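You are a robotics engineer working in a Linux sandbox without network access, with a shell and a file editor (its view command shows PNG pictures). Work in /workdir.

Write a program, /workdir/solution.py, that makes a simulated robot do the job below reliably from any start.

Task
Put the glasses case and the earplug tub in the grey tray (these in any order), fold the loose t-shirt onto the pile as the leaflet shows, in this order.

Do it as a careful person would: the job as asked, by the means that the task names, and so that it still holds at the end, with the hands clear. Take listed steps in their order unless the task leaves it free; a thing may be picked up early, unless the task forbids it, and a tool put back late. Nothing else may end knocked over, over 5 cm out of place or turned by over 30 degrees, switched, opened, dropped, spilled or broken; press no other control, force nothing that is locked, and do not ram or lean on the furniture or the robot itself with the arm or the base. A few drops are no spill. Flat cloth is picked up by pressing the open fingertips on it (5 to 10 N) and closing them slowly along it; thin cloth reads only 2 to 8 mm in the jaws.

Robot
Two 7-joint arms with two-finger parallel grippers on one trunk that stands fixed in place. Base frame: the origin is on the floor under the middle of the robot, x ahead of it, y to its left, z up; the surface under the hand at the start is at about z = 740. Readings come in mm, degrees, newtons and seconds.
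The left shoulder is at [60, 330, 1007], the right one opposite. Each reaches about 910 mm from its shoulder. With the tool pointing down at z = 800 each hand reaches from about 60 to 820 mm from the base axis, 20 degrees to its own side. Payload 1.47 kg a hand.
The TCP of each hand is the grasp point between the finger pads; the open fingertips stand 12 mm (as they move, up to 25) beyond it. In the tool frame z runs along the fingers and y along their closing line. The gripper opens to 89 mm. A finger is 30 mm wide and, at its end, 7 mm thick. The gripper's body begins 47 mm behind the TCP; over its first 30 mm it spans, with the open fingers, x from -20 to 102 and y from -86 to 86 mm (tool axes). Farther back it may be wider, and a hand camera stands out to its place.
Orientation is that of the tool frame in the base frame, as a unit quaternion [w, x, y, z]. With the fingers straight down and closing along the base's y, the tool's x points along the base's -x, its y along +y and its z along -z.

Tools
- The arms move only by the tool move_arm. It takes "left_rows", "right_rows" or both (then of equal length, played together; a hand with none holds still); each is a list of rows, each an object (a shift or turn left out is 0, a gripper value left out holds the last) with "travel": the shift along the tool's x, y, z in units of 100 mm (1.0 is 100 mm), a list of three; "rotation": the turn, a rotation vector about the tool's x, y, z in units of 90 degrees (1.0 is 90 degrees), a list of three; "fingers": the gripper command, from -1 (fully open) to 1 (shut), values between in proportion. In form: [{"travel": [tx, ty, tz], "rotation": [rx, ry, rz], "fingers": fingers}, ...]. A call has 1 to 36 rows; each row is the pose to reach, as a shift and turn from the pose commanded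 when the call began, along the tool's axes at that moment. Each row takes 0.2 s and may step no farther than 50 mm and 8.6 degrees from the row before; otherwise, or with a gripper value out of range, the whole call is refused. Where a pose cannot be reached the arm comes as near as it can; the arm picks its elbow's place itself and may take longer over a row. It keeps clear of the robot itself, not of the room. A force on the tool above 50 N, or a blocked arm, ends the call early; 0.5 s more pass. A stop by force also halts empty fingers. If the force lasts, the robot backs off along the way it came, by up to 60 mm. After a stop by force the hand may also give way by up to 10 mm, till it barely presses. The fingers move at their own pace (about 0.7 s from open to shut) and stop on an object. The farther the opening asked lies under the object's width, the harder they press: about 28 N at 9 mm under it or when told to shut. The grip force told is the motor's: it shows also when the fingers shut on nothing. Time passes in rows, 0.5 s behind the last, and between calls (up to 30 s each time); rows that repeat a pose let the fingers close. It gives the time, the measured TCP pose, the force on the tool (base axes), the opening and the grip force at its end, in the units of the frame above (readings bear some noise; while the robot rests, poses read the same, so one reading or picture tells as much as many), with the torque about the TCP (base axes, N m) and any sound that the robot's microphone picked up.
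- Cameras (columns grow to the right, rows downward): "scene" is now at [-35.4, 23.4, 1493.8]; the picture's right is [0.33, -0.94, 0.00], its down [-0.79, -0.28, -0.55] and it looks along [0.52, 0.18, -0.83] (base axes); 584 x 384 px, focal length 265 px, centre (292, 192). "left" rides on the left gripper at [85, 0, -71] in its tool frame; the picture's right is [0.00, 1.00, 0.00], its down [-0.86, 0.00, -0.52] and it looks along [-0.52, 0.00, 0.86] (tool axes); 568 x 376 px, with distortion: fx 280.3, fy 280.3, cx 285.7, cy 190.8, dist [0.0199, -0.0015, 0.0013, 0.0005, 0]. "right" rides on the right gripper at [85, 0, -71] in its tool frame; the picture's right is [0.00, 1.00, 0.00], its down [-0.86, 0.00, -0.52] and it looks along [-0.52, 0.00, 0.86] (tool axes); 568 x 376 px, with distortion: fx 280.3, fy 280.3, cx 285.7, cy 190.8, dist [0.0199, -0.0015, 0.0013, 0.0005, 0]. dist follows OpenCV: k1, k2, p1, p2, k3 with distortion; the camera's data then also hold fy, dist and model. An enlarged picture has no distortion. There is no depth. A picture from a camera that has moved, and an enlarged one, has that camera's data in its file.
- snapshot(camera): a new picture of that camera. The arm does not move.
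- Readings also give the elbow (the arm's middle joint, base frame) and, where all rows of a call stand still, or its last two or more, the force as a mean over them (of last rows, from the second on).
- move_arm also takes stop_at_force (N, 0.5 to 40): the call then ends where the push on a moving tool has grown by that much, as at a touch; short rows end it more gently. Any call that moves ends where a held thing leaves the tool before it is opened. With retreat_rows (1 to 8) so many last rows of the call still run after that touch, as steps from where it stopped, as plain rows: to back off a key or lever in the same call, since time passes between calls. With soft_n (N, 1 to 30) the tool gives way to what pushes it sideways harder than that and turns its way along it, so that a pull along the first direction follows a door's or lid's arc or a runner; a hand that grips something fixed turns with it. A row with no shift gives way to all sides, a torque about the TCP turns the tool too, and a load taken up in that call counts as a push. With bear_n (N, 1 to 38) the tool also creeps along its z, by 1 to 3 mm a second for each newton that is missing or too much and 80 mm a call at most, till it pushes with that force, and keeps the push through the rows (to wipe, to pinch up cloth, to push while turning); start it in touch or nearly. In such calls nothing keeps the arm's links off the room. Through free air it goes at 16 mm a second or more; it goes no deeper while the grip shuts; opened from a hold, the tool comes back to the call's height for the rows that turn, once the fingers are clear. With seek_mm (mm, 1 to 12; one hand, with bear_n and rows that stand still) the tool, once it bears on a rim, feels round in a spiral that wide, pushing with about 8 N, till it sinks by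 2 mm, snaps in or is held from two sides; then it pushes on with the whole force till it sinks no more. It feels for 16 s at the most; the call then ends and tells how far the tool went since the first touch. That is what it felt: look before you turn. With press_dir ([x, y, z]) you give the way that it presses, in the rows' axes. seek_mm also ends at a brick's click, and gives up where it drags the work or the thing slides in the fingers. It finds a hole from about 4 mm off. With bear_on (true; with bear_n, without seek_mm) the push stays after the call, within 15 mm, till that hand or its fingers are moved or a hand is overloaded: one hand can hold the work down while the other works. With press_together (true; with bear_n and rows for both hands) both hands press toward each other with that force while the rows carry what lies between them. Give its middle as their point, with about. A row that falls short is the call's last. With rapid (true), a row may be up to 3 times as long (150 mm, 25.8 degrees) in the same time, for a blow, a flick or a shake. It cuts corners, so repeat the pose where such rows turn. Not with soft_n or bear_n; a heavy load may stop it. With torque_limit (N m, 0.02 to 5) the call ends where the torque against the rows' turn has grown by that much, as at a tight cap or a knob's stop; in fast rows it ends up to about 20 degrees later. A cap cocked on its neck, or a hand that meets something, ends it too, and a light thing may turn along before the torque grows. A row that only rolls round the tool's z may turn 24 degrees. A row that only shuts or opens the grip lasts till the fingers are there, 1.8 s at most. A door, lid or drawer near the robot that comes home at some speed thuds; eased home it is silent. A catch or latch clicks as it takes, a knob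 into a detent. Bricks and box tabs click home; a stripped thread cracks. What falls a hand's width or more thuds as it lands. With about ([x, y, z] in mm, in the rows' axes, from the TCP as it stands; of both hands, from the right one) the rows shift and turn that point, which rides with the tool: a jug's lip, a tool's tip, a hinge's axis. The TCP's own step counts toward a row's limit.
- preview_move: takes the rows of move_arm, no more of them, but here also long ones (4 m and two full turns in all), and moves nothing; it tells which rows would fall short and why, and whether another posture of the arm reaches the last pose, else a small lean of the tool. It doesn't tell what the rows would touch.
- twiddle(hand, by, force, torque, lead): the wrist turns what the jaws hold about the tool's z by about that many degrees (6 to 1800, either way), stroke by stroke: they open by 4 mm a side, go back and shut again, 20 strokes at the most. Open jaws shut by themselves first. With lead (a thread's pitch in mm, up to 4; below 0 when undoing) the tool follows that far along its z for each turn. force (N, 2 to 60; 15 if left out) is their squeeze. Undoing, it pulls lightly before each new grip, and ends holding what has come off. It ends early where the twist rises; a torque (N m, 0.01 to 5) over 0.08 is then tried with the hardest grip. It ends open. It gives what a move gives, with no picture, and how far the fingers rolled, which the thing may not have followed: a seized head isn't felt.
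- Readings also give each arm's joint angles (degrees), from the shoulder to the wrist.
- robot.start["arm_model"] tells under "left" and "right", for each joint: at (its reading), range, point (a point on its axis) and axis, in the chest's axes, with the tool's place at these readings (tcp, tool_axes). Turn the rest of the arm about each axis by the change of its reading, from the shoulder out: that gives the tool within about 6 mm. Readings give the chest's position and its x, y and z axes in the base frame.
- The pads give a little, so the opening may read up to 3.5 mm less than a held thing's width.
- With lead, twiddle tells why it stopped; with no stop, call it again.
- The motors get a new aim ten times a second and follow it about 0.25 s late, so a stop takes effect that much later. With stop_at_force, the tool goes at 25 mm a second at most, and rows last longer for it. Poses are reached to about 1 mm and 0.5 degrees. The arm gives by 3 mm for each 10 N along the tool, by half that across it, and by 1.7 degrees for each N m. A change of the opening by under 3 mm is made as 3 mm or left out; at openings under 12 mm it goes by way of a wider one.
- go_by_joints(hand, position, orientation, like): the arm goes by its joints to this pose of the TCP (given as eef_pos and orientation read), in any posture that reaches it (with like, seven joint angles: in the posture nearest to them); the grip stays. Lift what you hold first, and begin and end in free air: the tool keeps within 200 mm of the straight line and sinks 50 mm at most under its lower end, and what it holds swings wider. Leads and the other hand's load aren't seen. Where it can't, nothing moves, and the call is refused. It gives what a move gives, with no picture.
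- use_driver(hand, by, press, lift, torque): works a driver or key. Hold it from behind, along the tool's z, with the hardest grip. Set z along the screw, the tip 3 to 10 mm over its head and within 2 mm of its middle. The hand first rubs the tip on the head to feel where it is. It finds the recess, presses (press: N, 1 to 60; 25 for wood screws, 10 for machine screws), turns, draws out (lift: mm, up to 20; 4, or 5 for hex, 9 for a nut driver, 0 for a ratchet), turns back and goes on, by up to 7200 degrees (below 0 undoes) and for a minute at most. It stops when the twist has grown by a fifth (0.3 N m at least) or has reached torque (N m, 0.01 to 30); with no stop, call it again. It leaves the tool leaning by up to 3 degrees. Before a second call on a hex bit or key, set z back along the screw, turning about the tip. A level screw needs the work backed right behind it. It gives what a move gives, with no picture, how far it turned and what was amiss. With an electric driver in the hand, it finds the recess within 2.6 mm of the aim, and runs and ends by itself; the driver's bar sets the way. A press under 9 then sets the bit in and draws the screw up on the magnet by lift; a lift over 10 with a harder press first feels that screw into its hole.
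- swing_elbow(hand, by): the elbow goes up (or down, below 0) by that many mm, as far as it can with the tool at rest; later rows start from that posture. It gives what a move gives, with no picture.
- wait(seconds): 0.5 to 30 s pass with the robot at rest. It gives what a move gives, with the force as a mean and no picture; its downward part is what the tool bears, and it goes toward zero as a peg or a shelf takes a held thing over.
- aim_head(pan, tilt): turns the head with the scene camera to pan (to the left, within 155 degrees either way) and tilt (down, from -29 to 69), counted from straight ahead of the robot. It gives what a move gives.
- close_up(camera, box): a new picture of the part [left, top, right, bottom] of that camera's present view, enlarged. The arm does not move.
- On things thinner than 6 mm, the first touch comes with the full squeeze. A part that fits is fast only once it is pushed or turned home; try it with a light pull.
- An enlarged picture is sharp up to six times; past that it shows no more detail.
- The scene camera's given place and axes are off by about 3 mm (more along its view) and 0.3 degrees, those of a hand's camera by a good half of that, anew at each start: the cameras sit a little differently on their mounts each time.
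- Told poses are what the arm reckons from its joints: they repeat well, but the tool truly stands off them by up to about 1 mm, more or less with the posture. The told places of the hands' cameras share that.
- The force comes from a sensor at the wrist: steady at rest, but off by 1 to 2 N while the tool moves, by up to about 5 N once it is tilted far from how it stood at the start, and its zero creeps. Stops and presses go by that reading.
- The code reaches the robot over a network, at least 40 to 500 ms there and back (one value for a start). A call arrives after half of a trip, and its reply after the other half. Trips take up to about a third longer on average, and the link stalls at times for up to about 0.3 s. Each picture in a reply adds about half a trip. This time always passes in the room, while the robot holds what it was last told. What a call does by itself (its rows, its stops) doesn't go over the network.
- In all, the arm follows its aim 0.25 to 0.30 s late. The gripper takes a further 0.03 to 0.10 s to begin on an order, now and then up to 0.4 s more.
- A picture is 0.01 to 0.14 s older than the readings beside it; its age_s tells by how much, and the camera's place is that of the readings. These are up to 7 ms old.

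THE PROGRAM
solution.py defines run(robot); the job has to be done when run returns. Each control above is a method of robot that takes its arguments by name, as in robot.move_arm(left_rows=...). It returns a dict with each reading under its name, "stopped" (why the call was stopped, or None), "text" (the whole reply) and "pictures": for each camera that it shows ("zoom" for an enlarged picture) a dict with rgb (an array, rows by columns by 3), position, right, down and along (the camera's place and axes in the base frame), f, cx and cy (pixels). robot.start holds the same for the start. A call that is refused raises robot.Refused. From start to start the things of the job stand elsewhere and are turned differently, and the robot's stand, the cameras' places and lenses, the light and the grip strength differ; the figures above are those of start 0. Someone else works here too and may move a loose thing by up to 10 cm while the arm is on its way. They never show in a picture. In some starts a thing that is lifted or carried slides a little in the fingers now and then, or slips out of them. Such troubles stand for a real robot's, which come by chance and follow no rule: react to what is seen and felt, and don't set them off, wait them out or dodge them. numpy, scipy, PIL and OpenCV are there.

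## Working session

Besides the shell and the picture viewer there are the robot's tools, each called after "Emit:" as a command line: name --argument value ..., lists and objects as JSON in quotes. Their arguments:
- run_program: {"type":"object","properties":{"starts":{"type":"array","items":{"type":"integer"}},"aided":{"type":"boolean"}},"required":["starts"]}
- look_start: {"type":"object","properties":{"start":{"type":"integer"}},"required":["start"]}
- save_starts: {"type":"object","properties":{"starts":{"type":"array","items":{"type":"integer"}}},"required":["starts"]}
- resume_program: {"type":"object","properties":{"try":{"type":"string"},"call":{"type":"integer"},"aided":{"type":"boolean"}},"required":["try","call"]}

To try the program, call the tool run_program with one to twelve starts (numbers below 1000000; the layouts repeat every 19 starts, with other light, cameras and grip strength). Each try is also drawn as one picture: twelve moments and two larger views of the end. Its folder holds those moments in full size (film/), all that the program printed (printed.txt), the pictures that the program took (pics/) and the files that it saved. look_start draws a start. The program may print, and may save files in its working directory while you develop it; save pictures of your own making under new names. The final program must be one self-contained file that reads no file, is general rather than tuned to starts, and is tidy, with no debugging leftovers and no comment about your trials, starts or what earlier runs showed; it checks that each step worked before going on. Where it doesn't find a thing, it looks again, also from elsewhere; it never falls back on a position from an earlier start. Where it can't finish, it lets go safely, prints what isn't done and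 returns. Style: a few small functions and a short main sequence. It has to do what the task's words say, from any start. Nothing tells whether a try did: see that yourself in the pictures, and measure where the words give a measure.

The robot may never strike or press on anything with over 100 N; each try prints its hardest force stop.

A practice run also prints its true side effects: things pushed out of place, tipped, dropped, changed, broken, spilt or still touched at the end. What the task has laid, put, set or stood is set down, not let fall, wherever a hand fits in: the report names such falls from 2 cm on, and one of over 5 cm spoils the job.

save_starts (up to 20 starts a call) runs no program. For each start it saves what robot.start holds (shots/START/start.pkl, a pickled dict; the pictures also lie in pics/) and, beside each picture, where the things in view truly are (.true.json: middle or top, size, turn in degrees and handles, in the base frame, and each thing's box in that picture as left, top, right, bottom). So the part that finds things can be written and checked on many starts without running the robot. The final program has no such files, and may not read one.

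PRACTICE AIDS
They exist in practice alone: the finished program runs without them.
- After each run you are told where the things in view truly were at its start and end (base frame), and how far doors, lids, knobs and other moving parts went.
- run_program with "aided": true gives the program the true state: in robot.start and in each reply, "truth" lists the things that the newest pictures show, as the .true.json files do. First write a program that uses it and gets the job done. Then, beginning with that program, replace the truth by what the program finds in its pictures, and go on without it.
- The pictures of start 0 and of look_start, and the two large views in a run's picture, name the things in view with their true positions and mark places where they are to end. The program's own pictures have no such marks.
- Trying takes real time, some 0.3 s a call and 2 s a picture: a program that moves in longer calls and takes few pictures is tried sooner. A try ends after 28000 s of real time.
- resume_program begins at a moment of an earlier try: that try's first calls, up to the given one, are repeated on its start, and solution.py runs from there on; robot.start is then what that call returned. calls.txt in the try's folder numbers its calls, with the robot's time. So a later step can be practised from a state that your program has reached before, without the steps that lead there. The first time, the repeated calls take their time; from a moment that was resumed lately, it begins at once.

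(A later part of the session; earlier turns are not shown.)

View /tmp/a.png

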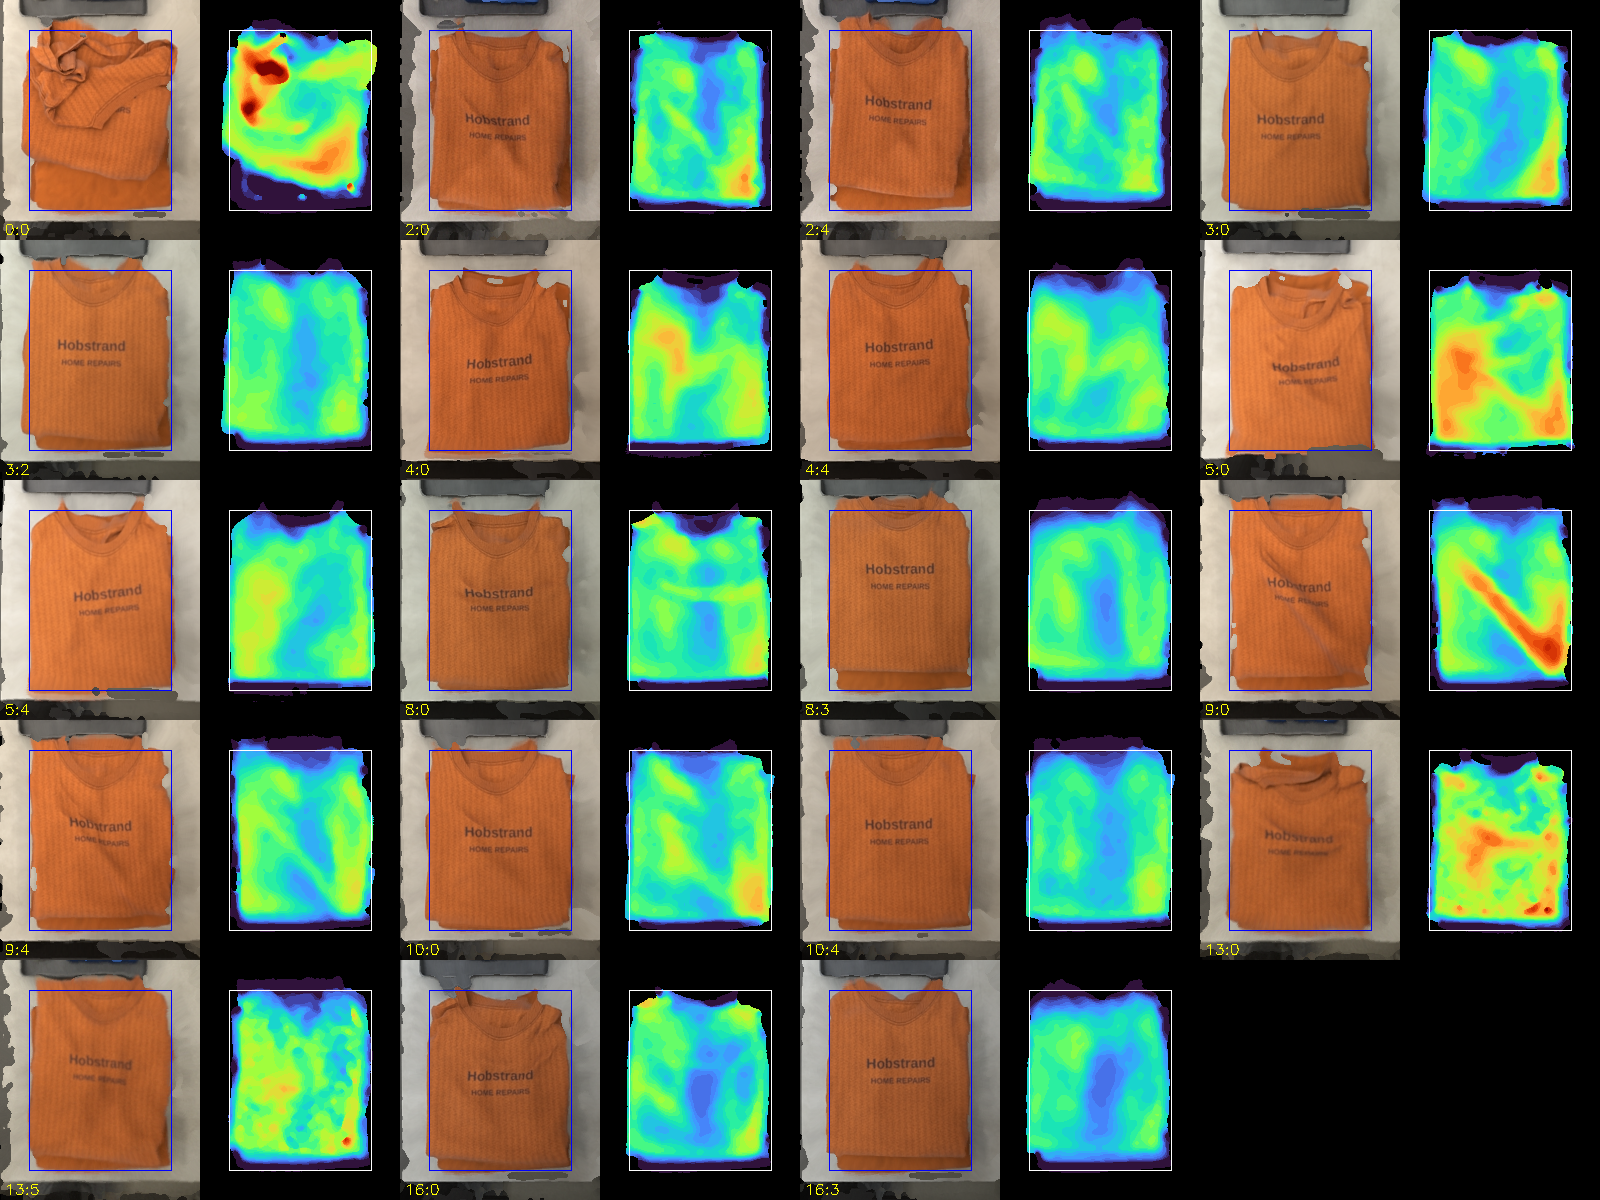

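```bash
cd /workdir/dev; cat src/e_shirt.py; cat variants.py
```

```text
# ---------------------------------------------------------------- handling cloth

HALF_WIDTH = PILE_WIDTH / 2
FOLDS = {LEFT: 132.0, RIGHT: 126.0}  # half the strip's width at the shoulders and at the hem; it spreads later on
GATHERED = 18.0  # how much cloth a pinch takes in from either side
HEM_GRIP = 116.0  # from the collar's tips to where the fingers set the hem down
PACKET_GRIP = 122.0  # from the collar's tips to where the fingers take the folded shirt
HANGING = 270.0  # the length of the folded shirt below the fingers
LATEST_ATTEMPT, LATEST_SPREAD = 1750, 2100  # seconds after which no new attempt or spreading is begun


def drape(length, height, friction=0.35):
    """How far from under the hand the end of a cloth lies that trails over the table from that height."""
    hanging = np.linspace(0, length - 1, 400)
    pull = friction * (length - hanging)
    return np.interp(height, np.hypot(pull, hanging) - pull, length - hanging + pull * np.arcsinh(hanging / pull))


def bench_of(pile):
    """Frame at the near right corner of the folding place: left of the pile and not too near the shoulders."""
    x, y = pile.at((-5 - PILE_LENGTH / 2, HALF_WIDTH))
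    x = np.clip(x, 300, 355)
    return Frame(np.array([x, np.clip(y, 295 - x, 100)]), 0)


def survey(arms, pile):
    """Parks the hands; returns an enlarged scene picture of the folding place and the shirt's mask in it."""
    def find(scene):
        picture = arms.zoom(scene, pile, (-220, 420), (HALF_WIDTH, 1080))
        mask = cloth_mask(picture, pile)
        return (picture, mask) if area(mask) > 15000 else None

    return search(arms, find, "loose shirt")


def over(hand, point, z, heading):
    """An aim at a point of the table; far out it leans, and only so that both fingertips stay level."""
    out = outward(hand, point)
    free = np.interp(np.linalg.norm(point - SHOULDERS[hand][:2]), (698, 700, 760, 810), (180, 55, 40, 15))
    heading = np.clip(heading, out - free, out + free)
    return in_reach(hand, aim(point, z, heading), nearest_turn(heading, out, 180), margin=4)


def look_closely(arms, pile, spots):
    """Holds each hand over its (point, heading); returns the cloth that its camera sees around that point."""
    if len(spots) > 1 and np.linalg.norm(spots[LEFT][0] - spots[RIGHT][0]) < 155:
        raise Setback("the cloth is too narrow for both hands")
    low = {hand: over(hand, point, TABLE_Z, heading) for hand, (point, heading) in spots.items()}
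    arms.move({hand: low[hand] + np.r_[leaned(low[hand][4:]).apply([0, 0, 130])[0], 0, 0, 0] for hand in spots})
    return {hand: cloth_mask(arms.look(hand), pile, point) for hand, (point, _) in spots.items()}


def pinch(arms, spots, opening=42, z=TABLE_Z):
    """Presses the open fingertips on the cloth at each hand's (point, heading) and closes them slowly."""
    low = {hand: over(hand, point, z + 9, heading) for hand, (point, heading) in spots.items()}
    arms.openings.update(dict.fromkeys(spots, opening))
    arms.move({hand: low[hand] + 60 * UP for hand in spots}, low)
    arms.fingers(spots, opening, rows=7, bear_n=8)
    arms.fingers(spots, 0, rows=3)


def let_go(arms, away, slide=18):
    """Opens the hands and lifts each off the cloth, a little toward its direction so that the pinched edge falls flat."""
    arms.fingers(away, 40)
    arms.move({hand: arms.aims[hand] + [*(slide * unit(away[hand])), 35, 0, 0, 0] for hand in away}, step=15)
    arms.rise(away, TABLE_Z + 150)


def side_by_side(middle, z, heading, span):
    """Aims for both hands on a line from the right one to the left one; their cameras face along it."""
    offset = span / 2 * unit(heading)
    return {LEFT: aim(middle + offset, z, heading), RIGHT: aim(middle - offset, z, heading)}


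def gather(arms, grips, inward, opening):
    """Holds the cloth down with one finger at each grip, and sweeps all layers of its end up to there with the other."""
    way, heading = unit(inward), nearest_turn(inward + 90, 0, 180)
    low = {hand: aim(grips[hand] - opening / 2 * way, TABLE_Z + 16, heading, 12 * way) for hand in HANDS}
    arms.openings.update(dict.fromkeys(HANDS, opening))
    arms.move({hand: low[hand] + 60 * UP for hand in HANDS}, low)
    arms.fingers(HANDS, opening, rows=8, bear_n=8)
    arms.fingers(HANDS, 0, rows=10, shift=opening / 2 * way, bear_n=8)


def comb_out(arms, direction, comb, height):
    """Lets go of an end that was laid in a direction, and strokes what was gathered there on with the rear fingers."""
    way = unit(direction)
    arms.fingers(HANDS, 40, rows=3, shift=20 * way)
    arms.move(*[{hand: arms.aims[hand] + [*(on * way), up, 0, 0, 0] for hand in HANDS}
                for on, up in ((comb, height), (comb + 10, 50))], step=12)
    arms.rise(HANDS, TABLE_Z + 150)


def put_down(arms, pile):
    """After a setback: lays what a hand still holds on the folding place, and leaves both hands open."""
    holders = [hand for hand in HANDS if arms.has_cloth(hand)][:1]
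    others = [hand for hand in HANDS if hand not in holders]
    try:
        arms.fingers(others, 40)
        arms.rise(others, TABLE_Z + 150)
        arms.move({hand: PARKED[hand] for hand in others})
        for hand in holders:
            arms.rise([hand], TABLE_Z + 450)
            arms.move(*[{hand: aim(bench_of(pile).at((190, y)), TABLE_Z + h, 20)} for y, h in ((150, 600), (310, 40))])
            let_go(arms, {hand: 90})
    except arms.troubles:
        arms.fingers(HANDS, 40)


# ---------------------------------------------------------------- the leaflet's steps

def trail(arms, pile, tip):
    """Hangs the shirt from a corner and trails it over the table to the left; returns its other end and its length."""
    heading = nearest_turn(tip.angle, outward(LEFT, tip.origin), 180)
    tip = corner(look_closely(arms, pile, {LEFT: (tip.origin, heading)})[LEFT], tip.angle + 180)
    pinch(arms, {LEFT: (tip.at((22, 0)), heading)})
    arms.rise([LEFT], TABLE_Z + 250)
    bench, length, lengths = bench_of(pile), 750, np.arange(350, 800, 5)
    for _ in range(3):
        heights = (length + 50) * np.array([1.04, 0.975, 0.9, 0.775, 0.6, 0.41])
        arms.move(*[{LEFT: aim(bench.at((215, 60 + drape(length + 50, h))), TABLE_Z + h, 0)} for h in heights], step=35)
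        end = corner(cloth_mask(arms.look("scene"), pile), -90).origin
        length = np.interp(np.linalg.norm(arms.tip(LEFT)[:2] - end), [drape(n, heights[-1]) for n in lengths], lengths)
        if np.linalg.norm(end - SHOULDERS[RIGHT][:2]) < 775:
            return end, length
    raise Setback("the trailing end of the shirt is out of reach")


def stretch_out(arms, pile, end, length):
    """Takes the trailing end in the right hand, and lays the shirt down stretched between the hands."""
    tip = corner(look_closely(arms, pile, {RIGHT: (end, 90)})[RIGHT], -90)
    pinch(arms, {RIGHT: (tip.at((22, 0)), 90)})
    arms.rise([RIGHT], TABLE_Z + 120)
    bench, span = bench_of(pile), min(length - 25, 715)
    path = [(400, 590), (480, 570), (480, 510)] + [(525 - drape(500, h), h) for h in (440, 340, 240, 140, 35)]
    arms.move(*[{LEFT: drawn_in(LEFT, aim(bench.at((x, 50 + span)), TABLE_Z + h, -90)),
                 RIGHT: drawn_in(RIGHT, aim(bench.at((x, 50)), TABLE_Z + h, 90))} for x, h in path], step=40)
    let_go(arms, {LEFT: 120, RIGHT: 180})


def next_corner(mask, count):
    """The corner to take the shirt up by: a near one, then far ones; the right end if the collar lies that way."""
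    if count == 0:
        return corner(mask, 145)
    far = far_corner(mask)
    mirrored = find_shirt(mask[:, ::-1], 0.65) is not None
    if mirrored or count % 4 == 0 or np.linalg.norm(far.origin - SHOULDERS[LEFT][:2]) > 845:
        return corner(mask, -100)
    return far


def spread_out(arms, pile, count):
    """Stretches the shirt out until its collar and one side lie open; returns its frame and whether it lies face up."""
    mask = survey(arms, pile)[1]
    while arms.clock() < LATEST_SPREAD:
        stretch_out(arms, pile, *trail(arms, pile, next_corner(mask, count)))
        picture, mask = survey(arms, pile)
        shirt, count = find_shirt(mask, 0.65), count + 1
        if shirt is not None:
            return shirt, is_face_up(picture, mask, shirt)
    raise Setback("the shirt does not spread out")


def abreast(bench, span, left, right):
    """Aims for both hands, span apart along the table's edge, each given as (ahead of the bench, height, lean)."""
    return {hand: drawn_in(hand, aim(bench.at((x, y)), TABLE_Z + h, 90, (lean, 0)))
            for hand, (x, h, lean), y in ((LEFT, left, 690), (RIGHT, right, 690 - span))}


def turn_over(arms, pile, shirt):
    """Hangs the shirt from its far shoulder and hem corner, and lays it on its other face with that side folded in."""
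    bench, heading = bench_of(pile), shirt.angle + 180
    seen = look_closely(arms, pile, {LEFT: (shirt.at((49, 142)), heading), RIGHT: (shirt.at(HEM - 35), heading)})
    neck = np.clip(shirt.local(corner(seen[LEFT], heading).origin)[1], NECK[1] - 20, NECK[1] + 20)
    grips = {LEFT: shirt.at(edge_point(seen[LEFT], shirt, neck + 62) + (20, 0)),
             RIGHT: corner(seen[RIGHT], shirt.angle + 35).at((22, 0))}
    pinch(arms, {hand: (grips[hand], heading) for hand in HANDS}, opening=2 * GATHERED)
    arms.move({LEFT: aim(bench.at((340, 620)), TABLE_Z + 210, 65), RIGHT: aim(bench.at((140, 90)), TABLE_Z + 230, 90)})
    shoulder = [(400, 540, 35), (545, 525, 45), (535, 490, 45), (465, 455, 40), (400, 375, 35), (320, 330, 30),
                (200, 230, 25), (110, 130, 25), (65, 50, 25), (55, 20, 25), (30, 13, 25)]
    hem = [(400, 610, 25), (545, 595, 30), (535, 560, 30), (465, 525, 30), (400, 445, 25), (320, 400, 20),
           (200, 300, 15), (105, 200, 5), (40, 110, 0), (68, 65, -10), (132, 20, -20)]
    span = np.clip(np.linalg.norm(grips[LEFT] - grips[RIGHT]) + 24, 607, 630)  # taut, or the fold would bow out
    arms.move(*[abreast(bench, span + 6 * (right[1] < 100), left, right) for left, right in zip(shoulder, hem)], step=40)
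    let_go(arms, {LEFT: 170, RIGHT: CORNER_OUT}, 28)


def lay_face_down(arms, pile, shirt, face_up):
    """Step 1, with the near side of step 2: returns the shirt's frame and mask."""
    for _ in range(4):
        turn_over(arms, pile, shirt)
        mask, face_up = survey(arms, pile)[1], not face_up
        shirt = find_shirt(mask, 0.88)
        if shirt is not None and not face_up:
            return shirt, mask
        shirt = shirt or find_rumpled_shirt(mask, Frame(bench_of(pile).at((145, 740)), -86))
        if shirt is None:
            break
    raise Setback("the shirt does not lie flat")


def fold_far_side(arms, pile, shirt, mask):
    """Step 2: takes the far side by the sleeve and the hem's corner and folds it in, to the width of the pile."""
    along, across = shirt.local(GRID[mask]).T
    stations = np.arange(100, min(660, along.max()), 50)
    near_side = np.polyfit(stations, [across[np.abs(along - v) < 20].min(initial=0) for v in stations], 1)
    heading, sleeve = shirt.angle + 180, (SHOULDER + SLEEVE) / 2 - (8, 9)
    seen = look_closely(arms, pile, {LEFT: (shirt.at(sleeve), heading), RIGHT: (shirt.at(HEM), heading)})
    grips = {LEFT: edge_point(seen[LEFT], shirt, sleeve[1]) + (20, 0),
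             RIGHT: shirt.local(corner(seen[RIGHT], shirt.angle + 35).origin) - (20, 12)}
    pinch(arms, {hand: (shirt.at(grips[hand]), heading) for hand in HANDS}, opening=2 * GATHERED)

    def swung(hand, out, up):
        v, u = grips[hand] + (-17 if hand == LEFT else 7, -GATHERED)
        fold = FOLDS[hand] + np.clip(FOLDS[hand] + np.polyval(near_side, v), -40, 12)
        flap = u - fold - (28 if hand == LEFT else 10)
        return aim(shirt.at((v, fold + out * flap)), TABLE_Z + 16 + up * flap, heading, (10 * (1 - out), 0))

    arms.move(*[{hand: swung(hand, *point) for hand in HANDS}
                for point in ((0.95, 0.45), (0.5, 0.8), (-0.1, 0.9), (-0.6, 0.6), (-0.8, 0.15), (-1, 0))], step=25)
    let_go(arms, dict.fromkeys(HANDS, 180))


def measure_strip(arms, pile):
    """Checks that the shirt lies as a straight strip of the pile's width; returns its frame and mask."""
    mask = survey(arms, pile)[1]
    strip, long, wide = bounding_box(mask)
    if abs(long - HEM[0]) > 40 or abs(wide - PILE_WIDTH + 6) > 35 or area(mask) < 0.86 * long * wide:
        raise Setback(f"the shirt, {long:.0f} by {wide:.0f}, is not a straight strip")
    return Frame(strip.origin, nearest_turn(strip.angle, -90, 90)), mask


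def find_collar(picture, pile, toward):
    """Frame at the collar of a strip that is being drawn toward a point, and its width at the shoulders."""
    cloth = GRID[cloth_mask(picture, pile)]
    if len(cloth) < 2000:
        raise Setback("no cloth where the collar should be")
    shoulders = cloth[cloth[:, 1] > cloth[:, 1].max() - 90, 0]
    collar = np.array([(shoulders.min() + shoulders.max()) / 2, cloth[:, 1].max()])
    return Frame(collar, bearing(toward - collar)), np.ptp(shoulders)


def fold_hem(arms, pile):
    """Step 3: draws the strip within reach of both hands and lays its hem up to the collar; returns frame and width."""
    strip, mask = measure_strip(arms, pile)
    heading, sides = strip.angle + 90, {LEFT: 1, RIGHT: -1}
    seen = look_closely(arms, pile, {hand: (end_point(mask, strip, sides[hand]), heading) for hand in HANDS})
    grips = {hand: end_point(seen[hand], strip, sides[hand]) - 34 * unit(strip.angle) for hand in HANDS}
    gather(arms, grips, strip.angle + 180, 48)
    span = np.linalg.norm(grips[LEFT] - grips[RIGHT]) + 8
    slant = 0.7 * np.clip(bearing(grips[LEFT] - grips[RIGHT]) - heading, -6, 6)  # keeps both sides equally taut
    goal = np.array([np.clip(pile.origin[0] - 15, 441, 520), 285])
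    arms.move(side_by_side((grips[LEFT] + grips[RIGHT]) / 2, TABLE_Z + 90, heading + slant, span),
              *[side_by_side(goal - (0, v), TABLE_Z + h, slant, span) for v, h in ((585, 220), (335, 310))], step=35)
    collar, width = find_collar(arms.look(LEFT), pile, goal - (15, 900))
    arms.move(*[side_by_side(collar.at((HEM_GRIP + back, 0)), TABLE_Z + h, collar.angle + 90 + slant, span)
                for back, h in ((170, 265), (85, 165), (45, 80), (30, 34), (0, 25))], step=35)
    comb_out(arms, collar.angle + 180, *HEM_COMB)
    return collar, min(span, width - 50)


def lift_packet(arms, collar, span):
    """Takes the packet by its shoulders and the hem on them, until both hands hold all layers; returns their distance."""
    def held(v, h):
        return side_by_side(collar.at((PACKET_GRIP + v, 0)), TABLE_Z + h, collar.angle + 90, span)

    for _ in range(3):
        gather(arms, {hand: grip[:2] for hand, grip in held(0, 0).items()}, collar.angle, 88)
        arms.move(held(15, 100), held(70, 190), step=25)
        if min(map(arms.width, HANDS)) > 5.3:
            return span
        arms.move(held(15, 100), held(-5, 25), step=25)
        comb_out(arms, collar.angle + 180, 10, 15)
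        span -= 14
    raise Setback("the hands do not get hold of all layers")


def across_pile(pile, place, height, span):
    """Aims for both hands on either side of a place on the pile, with their fingers closing along it."""
    return side_by_side(pile.at(place), PILE_Z + height, pile.angle + 90, span)


def lay_on_pile(arms, pile, collar, span):
    """Step 4: lifts the packet and draws it onto the pile over the near end, which turns it over."""
    arms.go_home()
    span = lift_packet(arms, collar, span) + 6
    arms.move(*[side_by_side(collar.at((v, 0)), TABLE_Z + h, collar.angle + 90, span)
                for v, h in ((190, 265), (280, HANGING + 100))], step=35)
    if min(map(arms.width, HANDS)) < 4.5:
        raise Setback("a shoulder slipped out of the fingers")

    def laying(x, h):
        return across_pile(pile, (x - PILE_LENGTH / 2 - 18, 0), h, span)

    arms.move(side_by_side(pile.at((-90, 130)), PILE_Z + HANGING + 55, 55, span), laying(-30, HANGING + 45), step=30)
    sinking = [laying(drape(HANGING, h, 0.6) - 25, h) for h in HANGING * np.array([0.85, 0.7, 0.5, 0.3, 0.12])]
    arms.move(laying(-30, HANGING - 25), *sinking, laying(HANGING + 12, 22), step=20)
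    comb_out(arms, pile.angle, *COMB)


def scan_pile(arms, pile):
    """Heights and colours on the pile's grid, from four pictures of the right hand's camera."""
    arms.go_home()
    arms.openings[RIGHT], pictures = 89, []
    for spot in ((45, -55), (45, -10), (-45, -10), (-45, -55)):
        arms.move({RIGHT: aim(pile.at(spot), 1165, 90, (0, 17))})
        pictures.append(arms.look(RIGHT))
    return relief(pictures, pile)


def pat(arms, pile, spot):
    """Presses the shirt on the pile flat at one place."""
    low = over(RIGHT, pile.at(np.clip(spot, (-160, -120), (160, 120))), PILE_Z + 24, 90)
    arms.openings[RIGHT] = 36
    arms.move({RIGHT: low + 60 * UP}, {RIGHT: low})
    arms.fingers([RIGHT], 36, rows=10, bear_n=15)
    arms.rise([RIGHT], PILE_Z + 90)


def comb_collar(arms, pile, heights, colours):
    """Turns a collar that fell back out again, with the fingertips skimming the chest."""
    middle = collar_end(heights, colours)[1]
    lanes = np.all(np.abs(np.abs(PILE_GRID - (0, middle)) - (70, 85)) < 20, axis=-1) & (PILE_GRID[..., 0] > 0)
    chest = np.clip(np.percentile(heights[lanes], 80), 20, 34)
    arms.openings.update(dict.fromkeys(HANDS, 12))
    arms.move(*[across_pile(pile, (60, middle), chest + up, 170) for up in (80, 28)])
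    arms.move(*[across_pile(pile, (on, middle), chest + up, 170) for on, up in ((80, 0), (200, -5), (210, 40))], step=12)
    arms.rise(HANDS, PILE_Z + 100)


def stroke_shoulders(arms, pile, end):
    """Strokes both shoulders toward the far end, which takes the slack out of the top layer."""
    arms.openings.update(dict.fromkeys(HANDS, 12))
    arms.move(*[across_pile(pile, end - (42, 0), height, 196) for height in (100, 22)])
    arms.fingers(HANDS, 12, rows=10, bear_n=6)
    arms.fingers(HANDS, 12, rows=6, shift=24 * unit(pile.angle), bear_n=6)
    arms.rise(HANDS, PILE_Z + 100)
    arms.move({LEFT: HOME[LEFT]})


def inspect(arms, pile):
    """Scans the shirt on the pile and makes sure that it still is a packet with its front on top."""
    scan = scan_pile(arms, pile)
    if has_come_apart(*scan):
        raise Setback("it came apart on the pile")
    return scan


def smooth_down(arms, pile):
    """Combs, strokes and pats the laid shirt as far as it needs it, and checks the result."""
    scan = inspect(arms, pile)
    if has_collar_fallen_back(*scan):
        comb_collar(arms, pile, *scan)
        scan = inspect(arms, pile)
    for count in range(4):
        end, spots = collar_end(*scan), bumps(*scan, 8)
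        short = count < 3 and end[0] < PILE_LENGTH / 2
        if not (short or spots):
            break
        if short:
            stroke_shoulders(arms, pile, end)
        for spot in spots:
            pat(arms, pile, spot)
        scan = inspect(arms, pile)
    if flaws(*scan):
        raise Setback(", ".join(flaws(*scan)))


def clear_pile(arms, pile):
    """Takes the shirt back to the folding place if it lies on the pile."""
    top = on_the_pile(*scan_pile(arms, pile))
    if area(top) > 20000:
        depth = cv2.distanceTransform(top.astype(np.uint8), cv2.DIST_L2, 5)
        pinch(arms, {RIGHT: (pile.at(PILE_GRID[np.unravel_index(np.argmax(depth), top.shape)]), 90)}, z=PILE_Z + 8)
        put_down(arms, pile)


def fold_shirt(arms, pile):
    """Folds the shirt onto the pile, beginning anew after a setback as long as there is time."""
    for attempt in range(10):
        try:
            if attempt:
                clear_pile(arms, pile)
            shirt, face_up = spread_out(arms, pile, min(attempt, 1))
            fold_far_side(arms, pile, *lay_face_down(arms, pile, shirt, face_up))
            lay_on_pile(arms, pile, *fold_hem(arms, pile))
            smooth_down(arms, pile)
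            return
        except arms.troubles as trouble:
            print(f"Setback with the t-shirt: {trouble}.")
            put_down(arms, pile)
        if arms.clock() > LATEST_ATTEMPT:
            break
    raise Setback("the t-shirt does not lie neatly on the pile")


def run(robot):
    arms = Arms(robot)
    to_do = [f"{TUB.name} into the tray", f"{CASE.name} into the tray", "t-shirt onto the pile"]
    try:
        arms.straighten_up()
        pile = locate_pile(arms)
        for thing in (TUB, CASE):
            stow(arms, thing, pile)
            to_do.pop(0)
        fold_shirt(arms, locate_pile(arms))
        print("Done.")
    except arms.troubles as trouble:
        print(f"Giving up: {trouble}. Not done: {', '.join(to_do)}.")
    with suppress(*arms.troubles):
        arms.go_home()


V=dict(LATEST_ATTEMPT=0,LATEST_SPREAD=330,HEM_GRIP=116,PACKET_GRIP=122,HANGING=270,COMB=(104,6),HEM_COMB=(50,10),CORNER_OUT=0)
G1=dict(HEM_GRIP=108,PACKET_GRIP=115,HANGING=272,COMB=(98,6)); G2=dict(HEM_GRIP=118,PACKET_GRIP=125,HANGING=268,COMB=(108,5))
H=dict(HEM_COMB=(64,2)); C=dict(CORNER_OUT=-45)
VARIANTS={0:G1|H,2:G1|C,3:G1|H|C,4:G1,5:G1|H,7:G1|C,8:G2|H,9:G2|C,10:G2|H|C,13:G2|H,16:G2,17:G2|H|C}
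```

```bash
cd /workdir; ls; ls tries 2>/dev/null | tail -15; cat dev/src/a_head.py; cat dev/src/z_dev.py; cat dev/exp.py
```

```text
dev
pics
runs
shots
solution.py
start0
"""Puts the earplug tub and the glasses case in the tray, then folds the loose t-shirt onto the pile.

Lengths are in mm and angles in degrees, in the base frame. The shirt is folded on the free part of the
table, left of the pile, with its collar to the left.
"""
from collections import namedtuple
from contextlib import suppress

import cv2
import numpy as np
from scipy.ndimage import binary_fill_holes, map_coordinates
from scipy.optimize import least_squares
from scipy.spatial.transform import Rotation

LEFT, RIGHT = HANDS = ("left", "right")
TABLE_Z, PILE_Z = 740.0, 779.0
PILE_LENGTH, PILE_WIDTH, FOLDED_HEIGHT = 362.0, 286.0, 24.0
TRAY_LENGTH, TRAY_WIDTH, TRAY_RIM_Z, TRAY_FLOOR_Z = 260.0, 120.0, 770.0, 744.0

# One half of the flat shirt's outline, as (distance from the collar, distance from the middle line).
NECK, SHOULDER, SLEEVE, CUFF, ARMPIT, HEM = np.array(
    [[0, 77], [59, 210], [188, 358], [299, 289], [284, 240], [682, 236]], float)


class Setback(Exception):
    """A step did not work out; the message says what was seen or felt."""


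def unit(angle):
    return np.array([np.cos(np.radians(angle)), np.sin(np.radians(angle))])


def bearing(vector):
    return np.degrees(np.arctan2(vector[1], vector[0]))


def nearest_turn(angle, to, period=360):
    return to + (angle - to + period / 2) % period - period / 2


class Frame(namedtuple("Frame", "origin angle")):
    """A place and a direction on the table; its points are given as (along, to the left)."""

    def axes(self):
        return np.array([unit(self.angle), unit(self.angle + 90)])

    def at(self, points):
        return self.origin + np.asarray(points, float) @ self.axes()

    def local(self, points):
        return (np.asarray(points, float) - self.origin) @ self.axes().T



# ================================================================ development harness
import pickle as _pk, time as _tm, traceback as _tb, functools as _ft
np.set_printoptions(precision=0, suppress=True, linewidth=200)
_T0 = _tm.time(); _N = [0]; _S = {}
def _log(*a):
    with open("log.txt", "a") as f: print(*a, file=f)
def _truth(a):
    t = a.get("truth") or []
    t = t.get("things", []) if isinstance(t, dict) else t
    for x in t:
        if "own_corners" in x: _log("      truth", {k: v for k, v in x.items() if k in ("own_corners", "neck", "top_z", "middle", "size")})
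class _Proxy:
    def __init__(s, robot): s.r = robot; s.start = robot.start; s.Refused = robot.Refused
    def __getattr__(s, name):
        f = getattr(s.r, name)
        def call(**kw):
            a = f(**kw); _N[0] += 1
            line = f"   {_N[0]} {name} "
            if "left_eef_pos" in a and name not in ("snapshot", "close_up", "aim_head"):
                n = len(kw.get("left_rows") or kw.get("right_rows") or [])
                line += f"n{n} t={a['t']} rt={_tm.time()-_T0:.0f} "
                for h in HANDS:
                    if h + "_rows" in kw or kw.get("hand") == h:
                        line += f"|{h[0]} {np.array(a[h+'_eef_pos'])} F{np.array(a[h+'_force'])} w{a[h+'_gripper_width']} J{np.array(a[h+'_joint angles'])} "
                odd = [l for l in a["text"].split("\n") if not l.startswith(("t:", "left_", "right_", "chest", "head", "left joints allow", "right joints allow", "truth"))]
                line += f" {a['stopped'] or ''} " + (("NOTE " + " ".join(odd)[:220]) if odd else "")
            else: line += str(kw.get("camera", ""))
            _log(line)
            if name == "close_up" or kw.get("camera") == "scene": _truth(a)
            return a
        return call
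def _short(v):
    if isinstance(v, Frame): return f"F({np.round(v.origin)},{v.angle:.1f})"
    if isinstance(v, Thing): return v.name
    if isinstance(v, np.ndarray): return str(np.round(v)) if v.size < 8 else ""
    if isinstance(v, (tuple, list)): return "(" + ",".join(filter(None, map(_short, v))) + ")"
    if isinstance(v, dict): return "" if "rgb" in v else "{" + ",".join(f"{k}:{_short(x)}" for k, x in v.items()) + "}"
    if isinstance(v, (float, int, np.floating)): return f"{v:.2f}"
    return "None" if v is None else ""
def _wrap(name, step):
    f = globals()[name]
    @_ft.wraps(f)
    def g(*a, **k):
        if step:
            _log(f"> {name} @{_N[0]} " + " ".join(filter(None, map(_short, a))))
            _S[f"{name}@{_N[0]}"] = dict(aims={h: v.tolist() for h, v in a[0].aims.items()}, openings={h: float(v) for h, v in a[0].openings.items()},
                                         frames=[(x.origin.tolist(), float(x.angle)) for x in a if isinstance(x, Frame)])
            _pk.dump(_S, open("steps.pkl", "wb"))
        r = f(*a, **k)
        if r is not None or not step: _log(f"  = {name} {_short(r)}")
        return r
    globals()[name] = g
for _n in STEPS.split():
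    if _n in globals(): _wrap(_n, True)
for _n in VALUES.split():
    if _n in globals(): _wrap(_n, False)
_run = run
def run(robot):
    p = _Proxy(robot)
    n = RESUME["start"] if RESUME else min(IDS, key=lambda k: np.linalg.norm(np.subtract(IDS[k], robot.start["right_eef_pos"])))
    V.update(VARIANTS.get(n, {})); globals().update(V); _log("start", n, V)
    try:
        if RESUME:
            _N[0] = RESUME["call"]; arms = Arms(p); arms.reading = p.wait(seconds=0.5)
            arms.aims = {h: np.array(v) for h, v in RESUME["aims"].items()}; arms.openings = dict(RESUME["openings"])
            pile = Frame(np.array(RESUME["pile"][0]), RESUME["pile"][1])
            exec(RESUME["code"], globals(), dict(arms=arms, pile=pile))
        else: _run(p)
    except Exception as e:
        _log(_tb.format_exc()); print("EXC", repr(e)[:200])
    try:
        a = p.snapshot(camera="scene"); _truth(a)
    except Exception: pass
    print("rt", round(_tm.time() - _T0), "calls", _N[0])
_scan_pile = scan_pile
def scan_pile(arms, pile):
    _log("  stereo", "pile", _N[0], *pile.origin); r = _scan_pile(arms, pile); arms.look("scene")
    try: _log("  flaws", has_come_apart(*r), collar_end(*r), flaws(*r))
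    except Exception as e: _log("  flaws ?", e)
    return r

_lay = lay_on_pile
def lay_on_pile(arms, pile, collar, span):
    arms.go_home(); _log("  packet", _N[0], collar, span); arms.move({LEFT: aim(collar.at((150, -60)), 1100, 0, (17, 0))}); arms.look(LEFT)
    _lay(arms, pile, collar, span)
```

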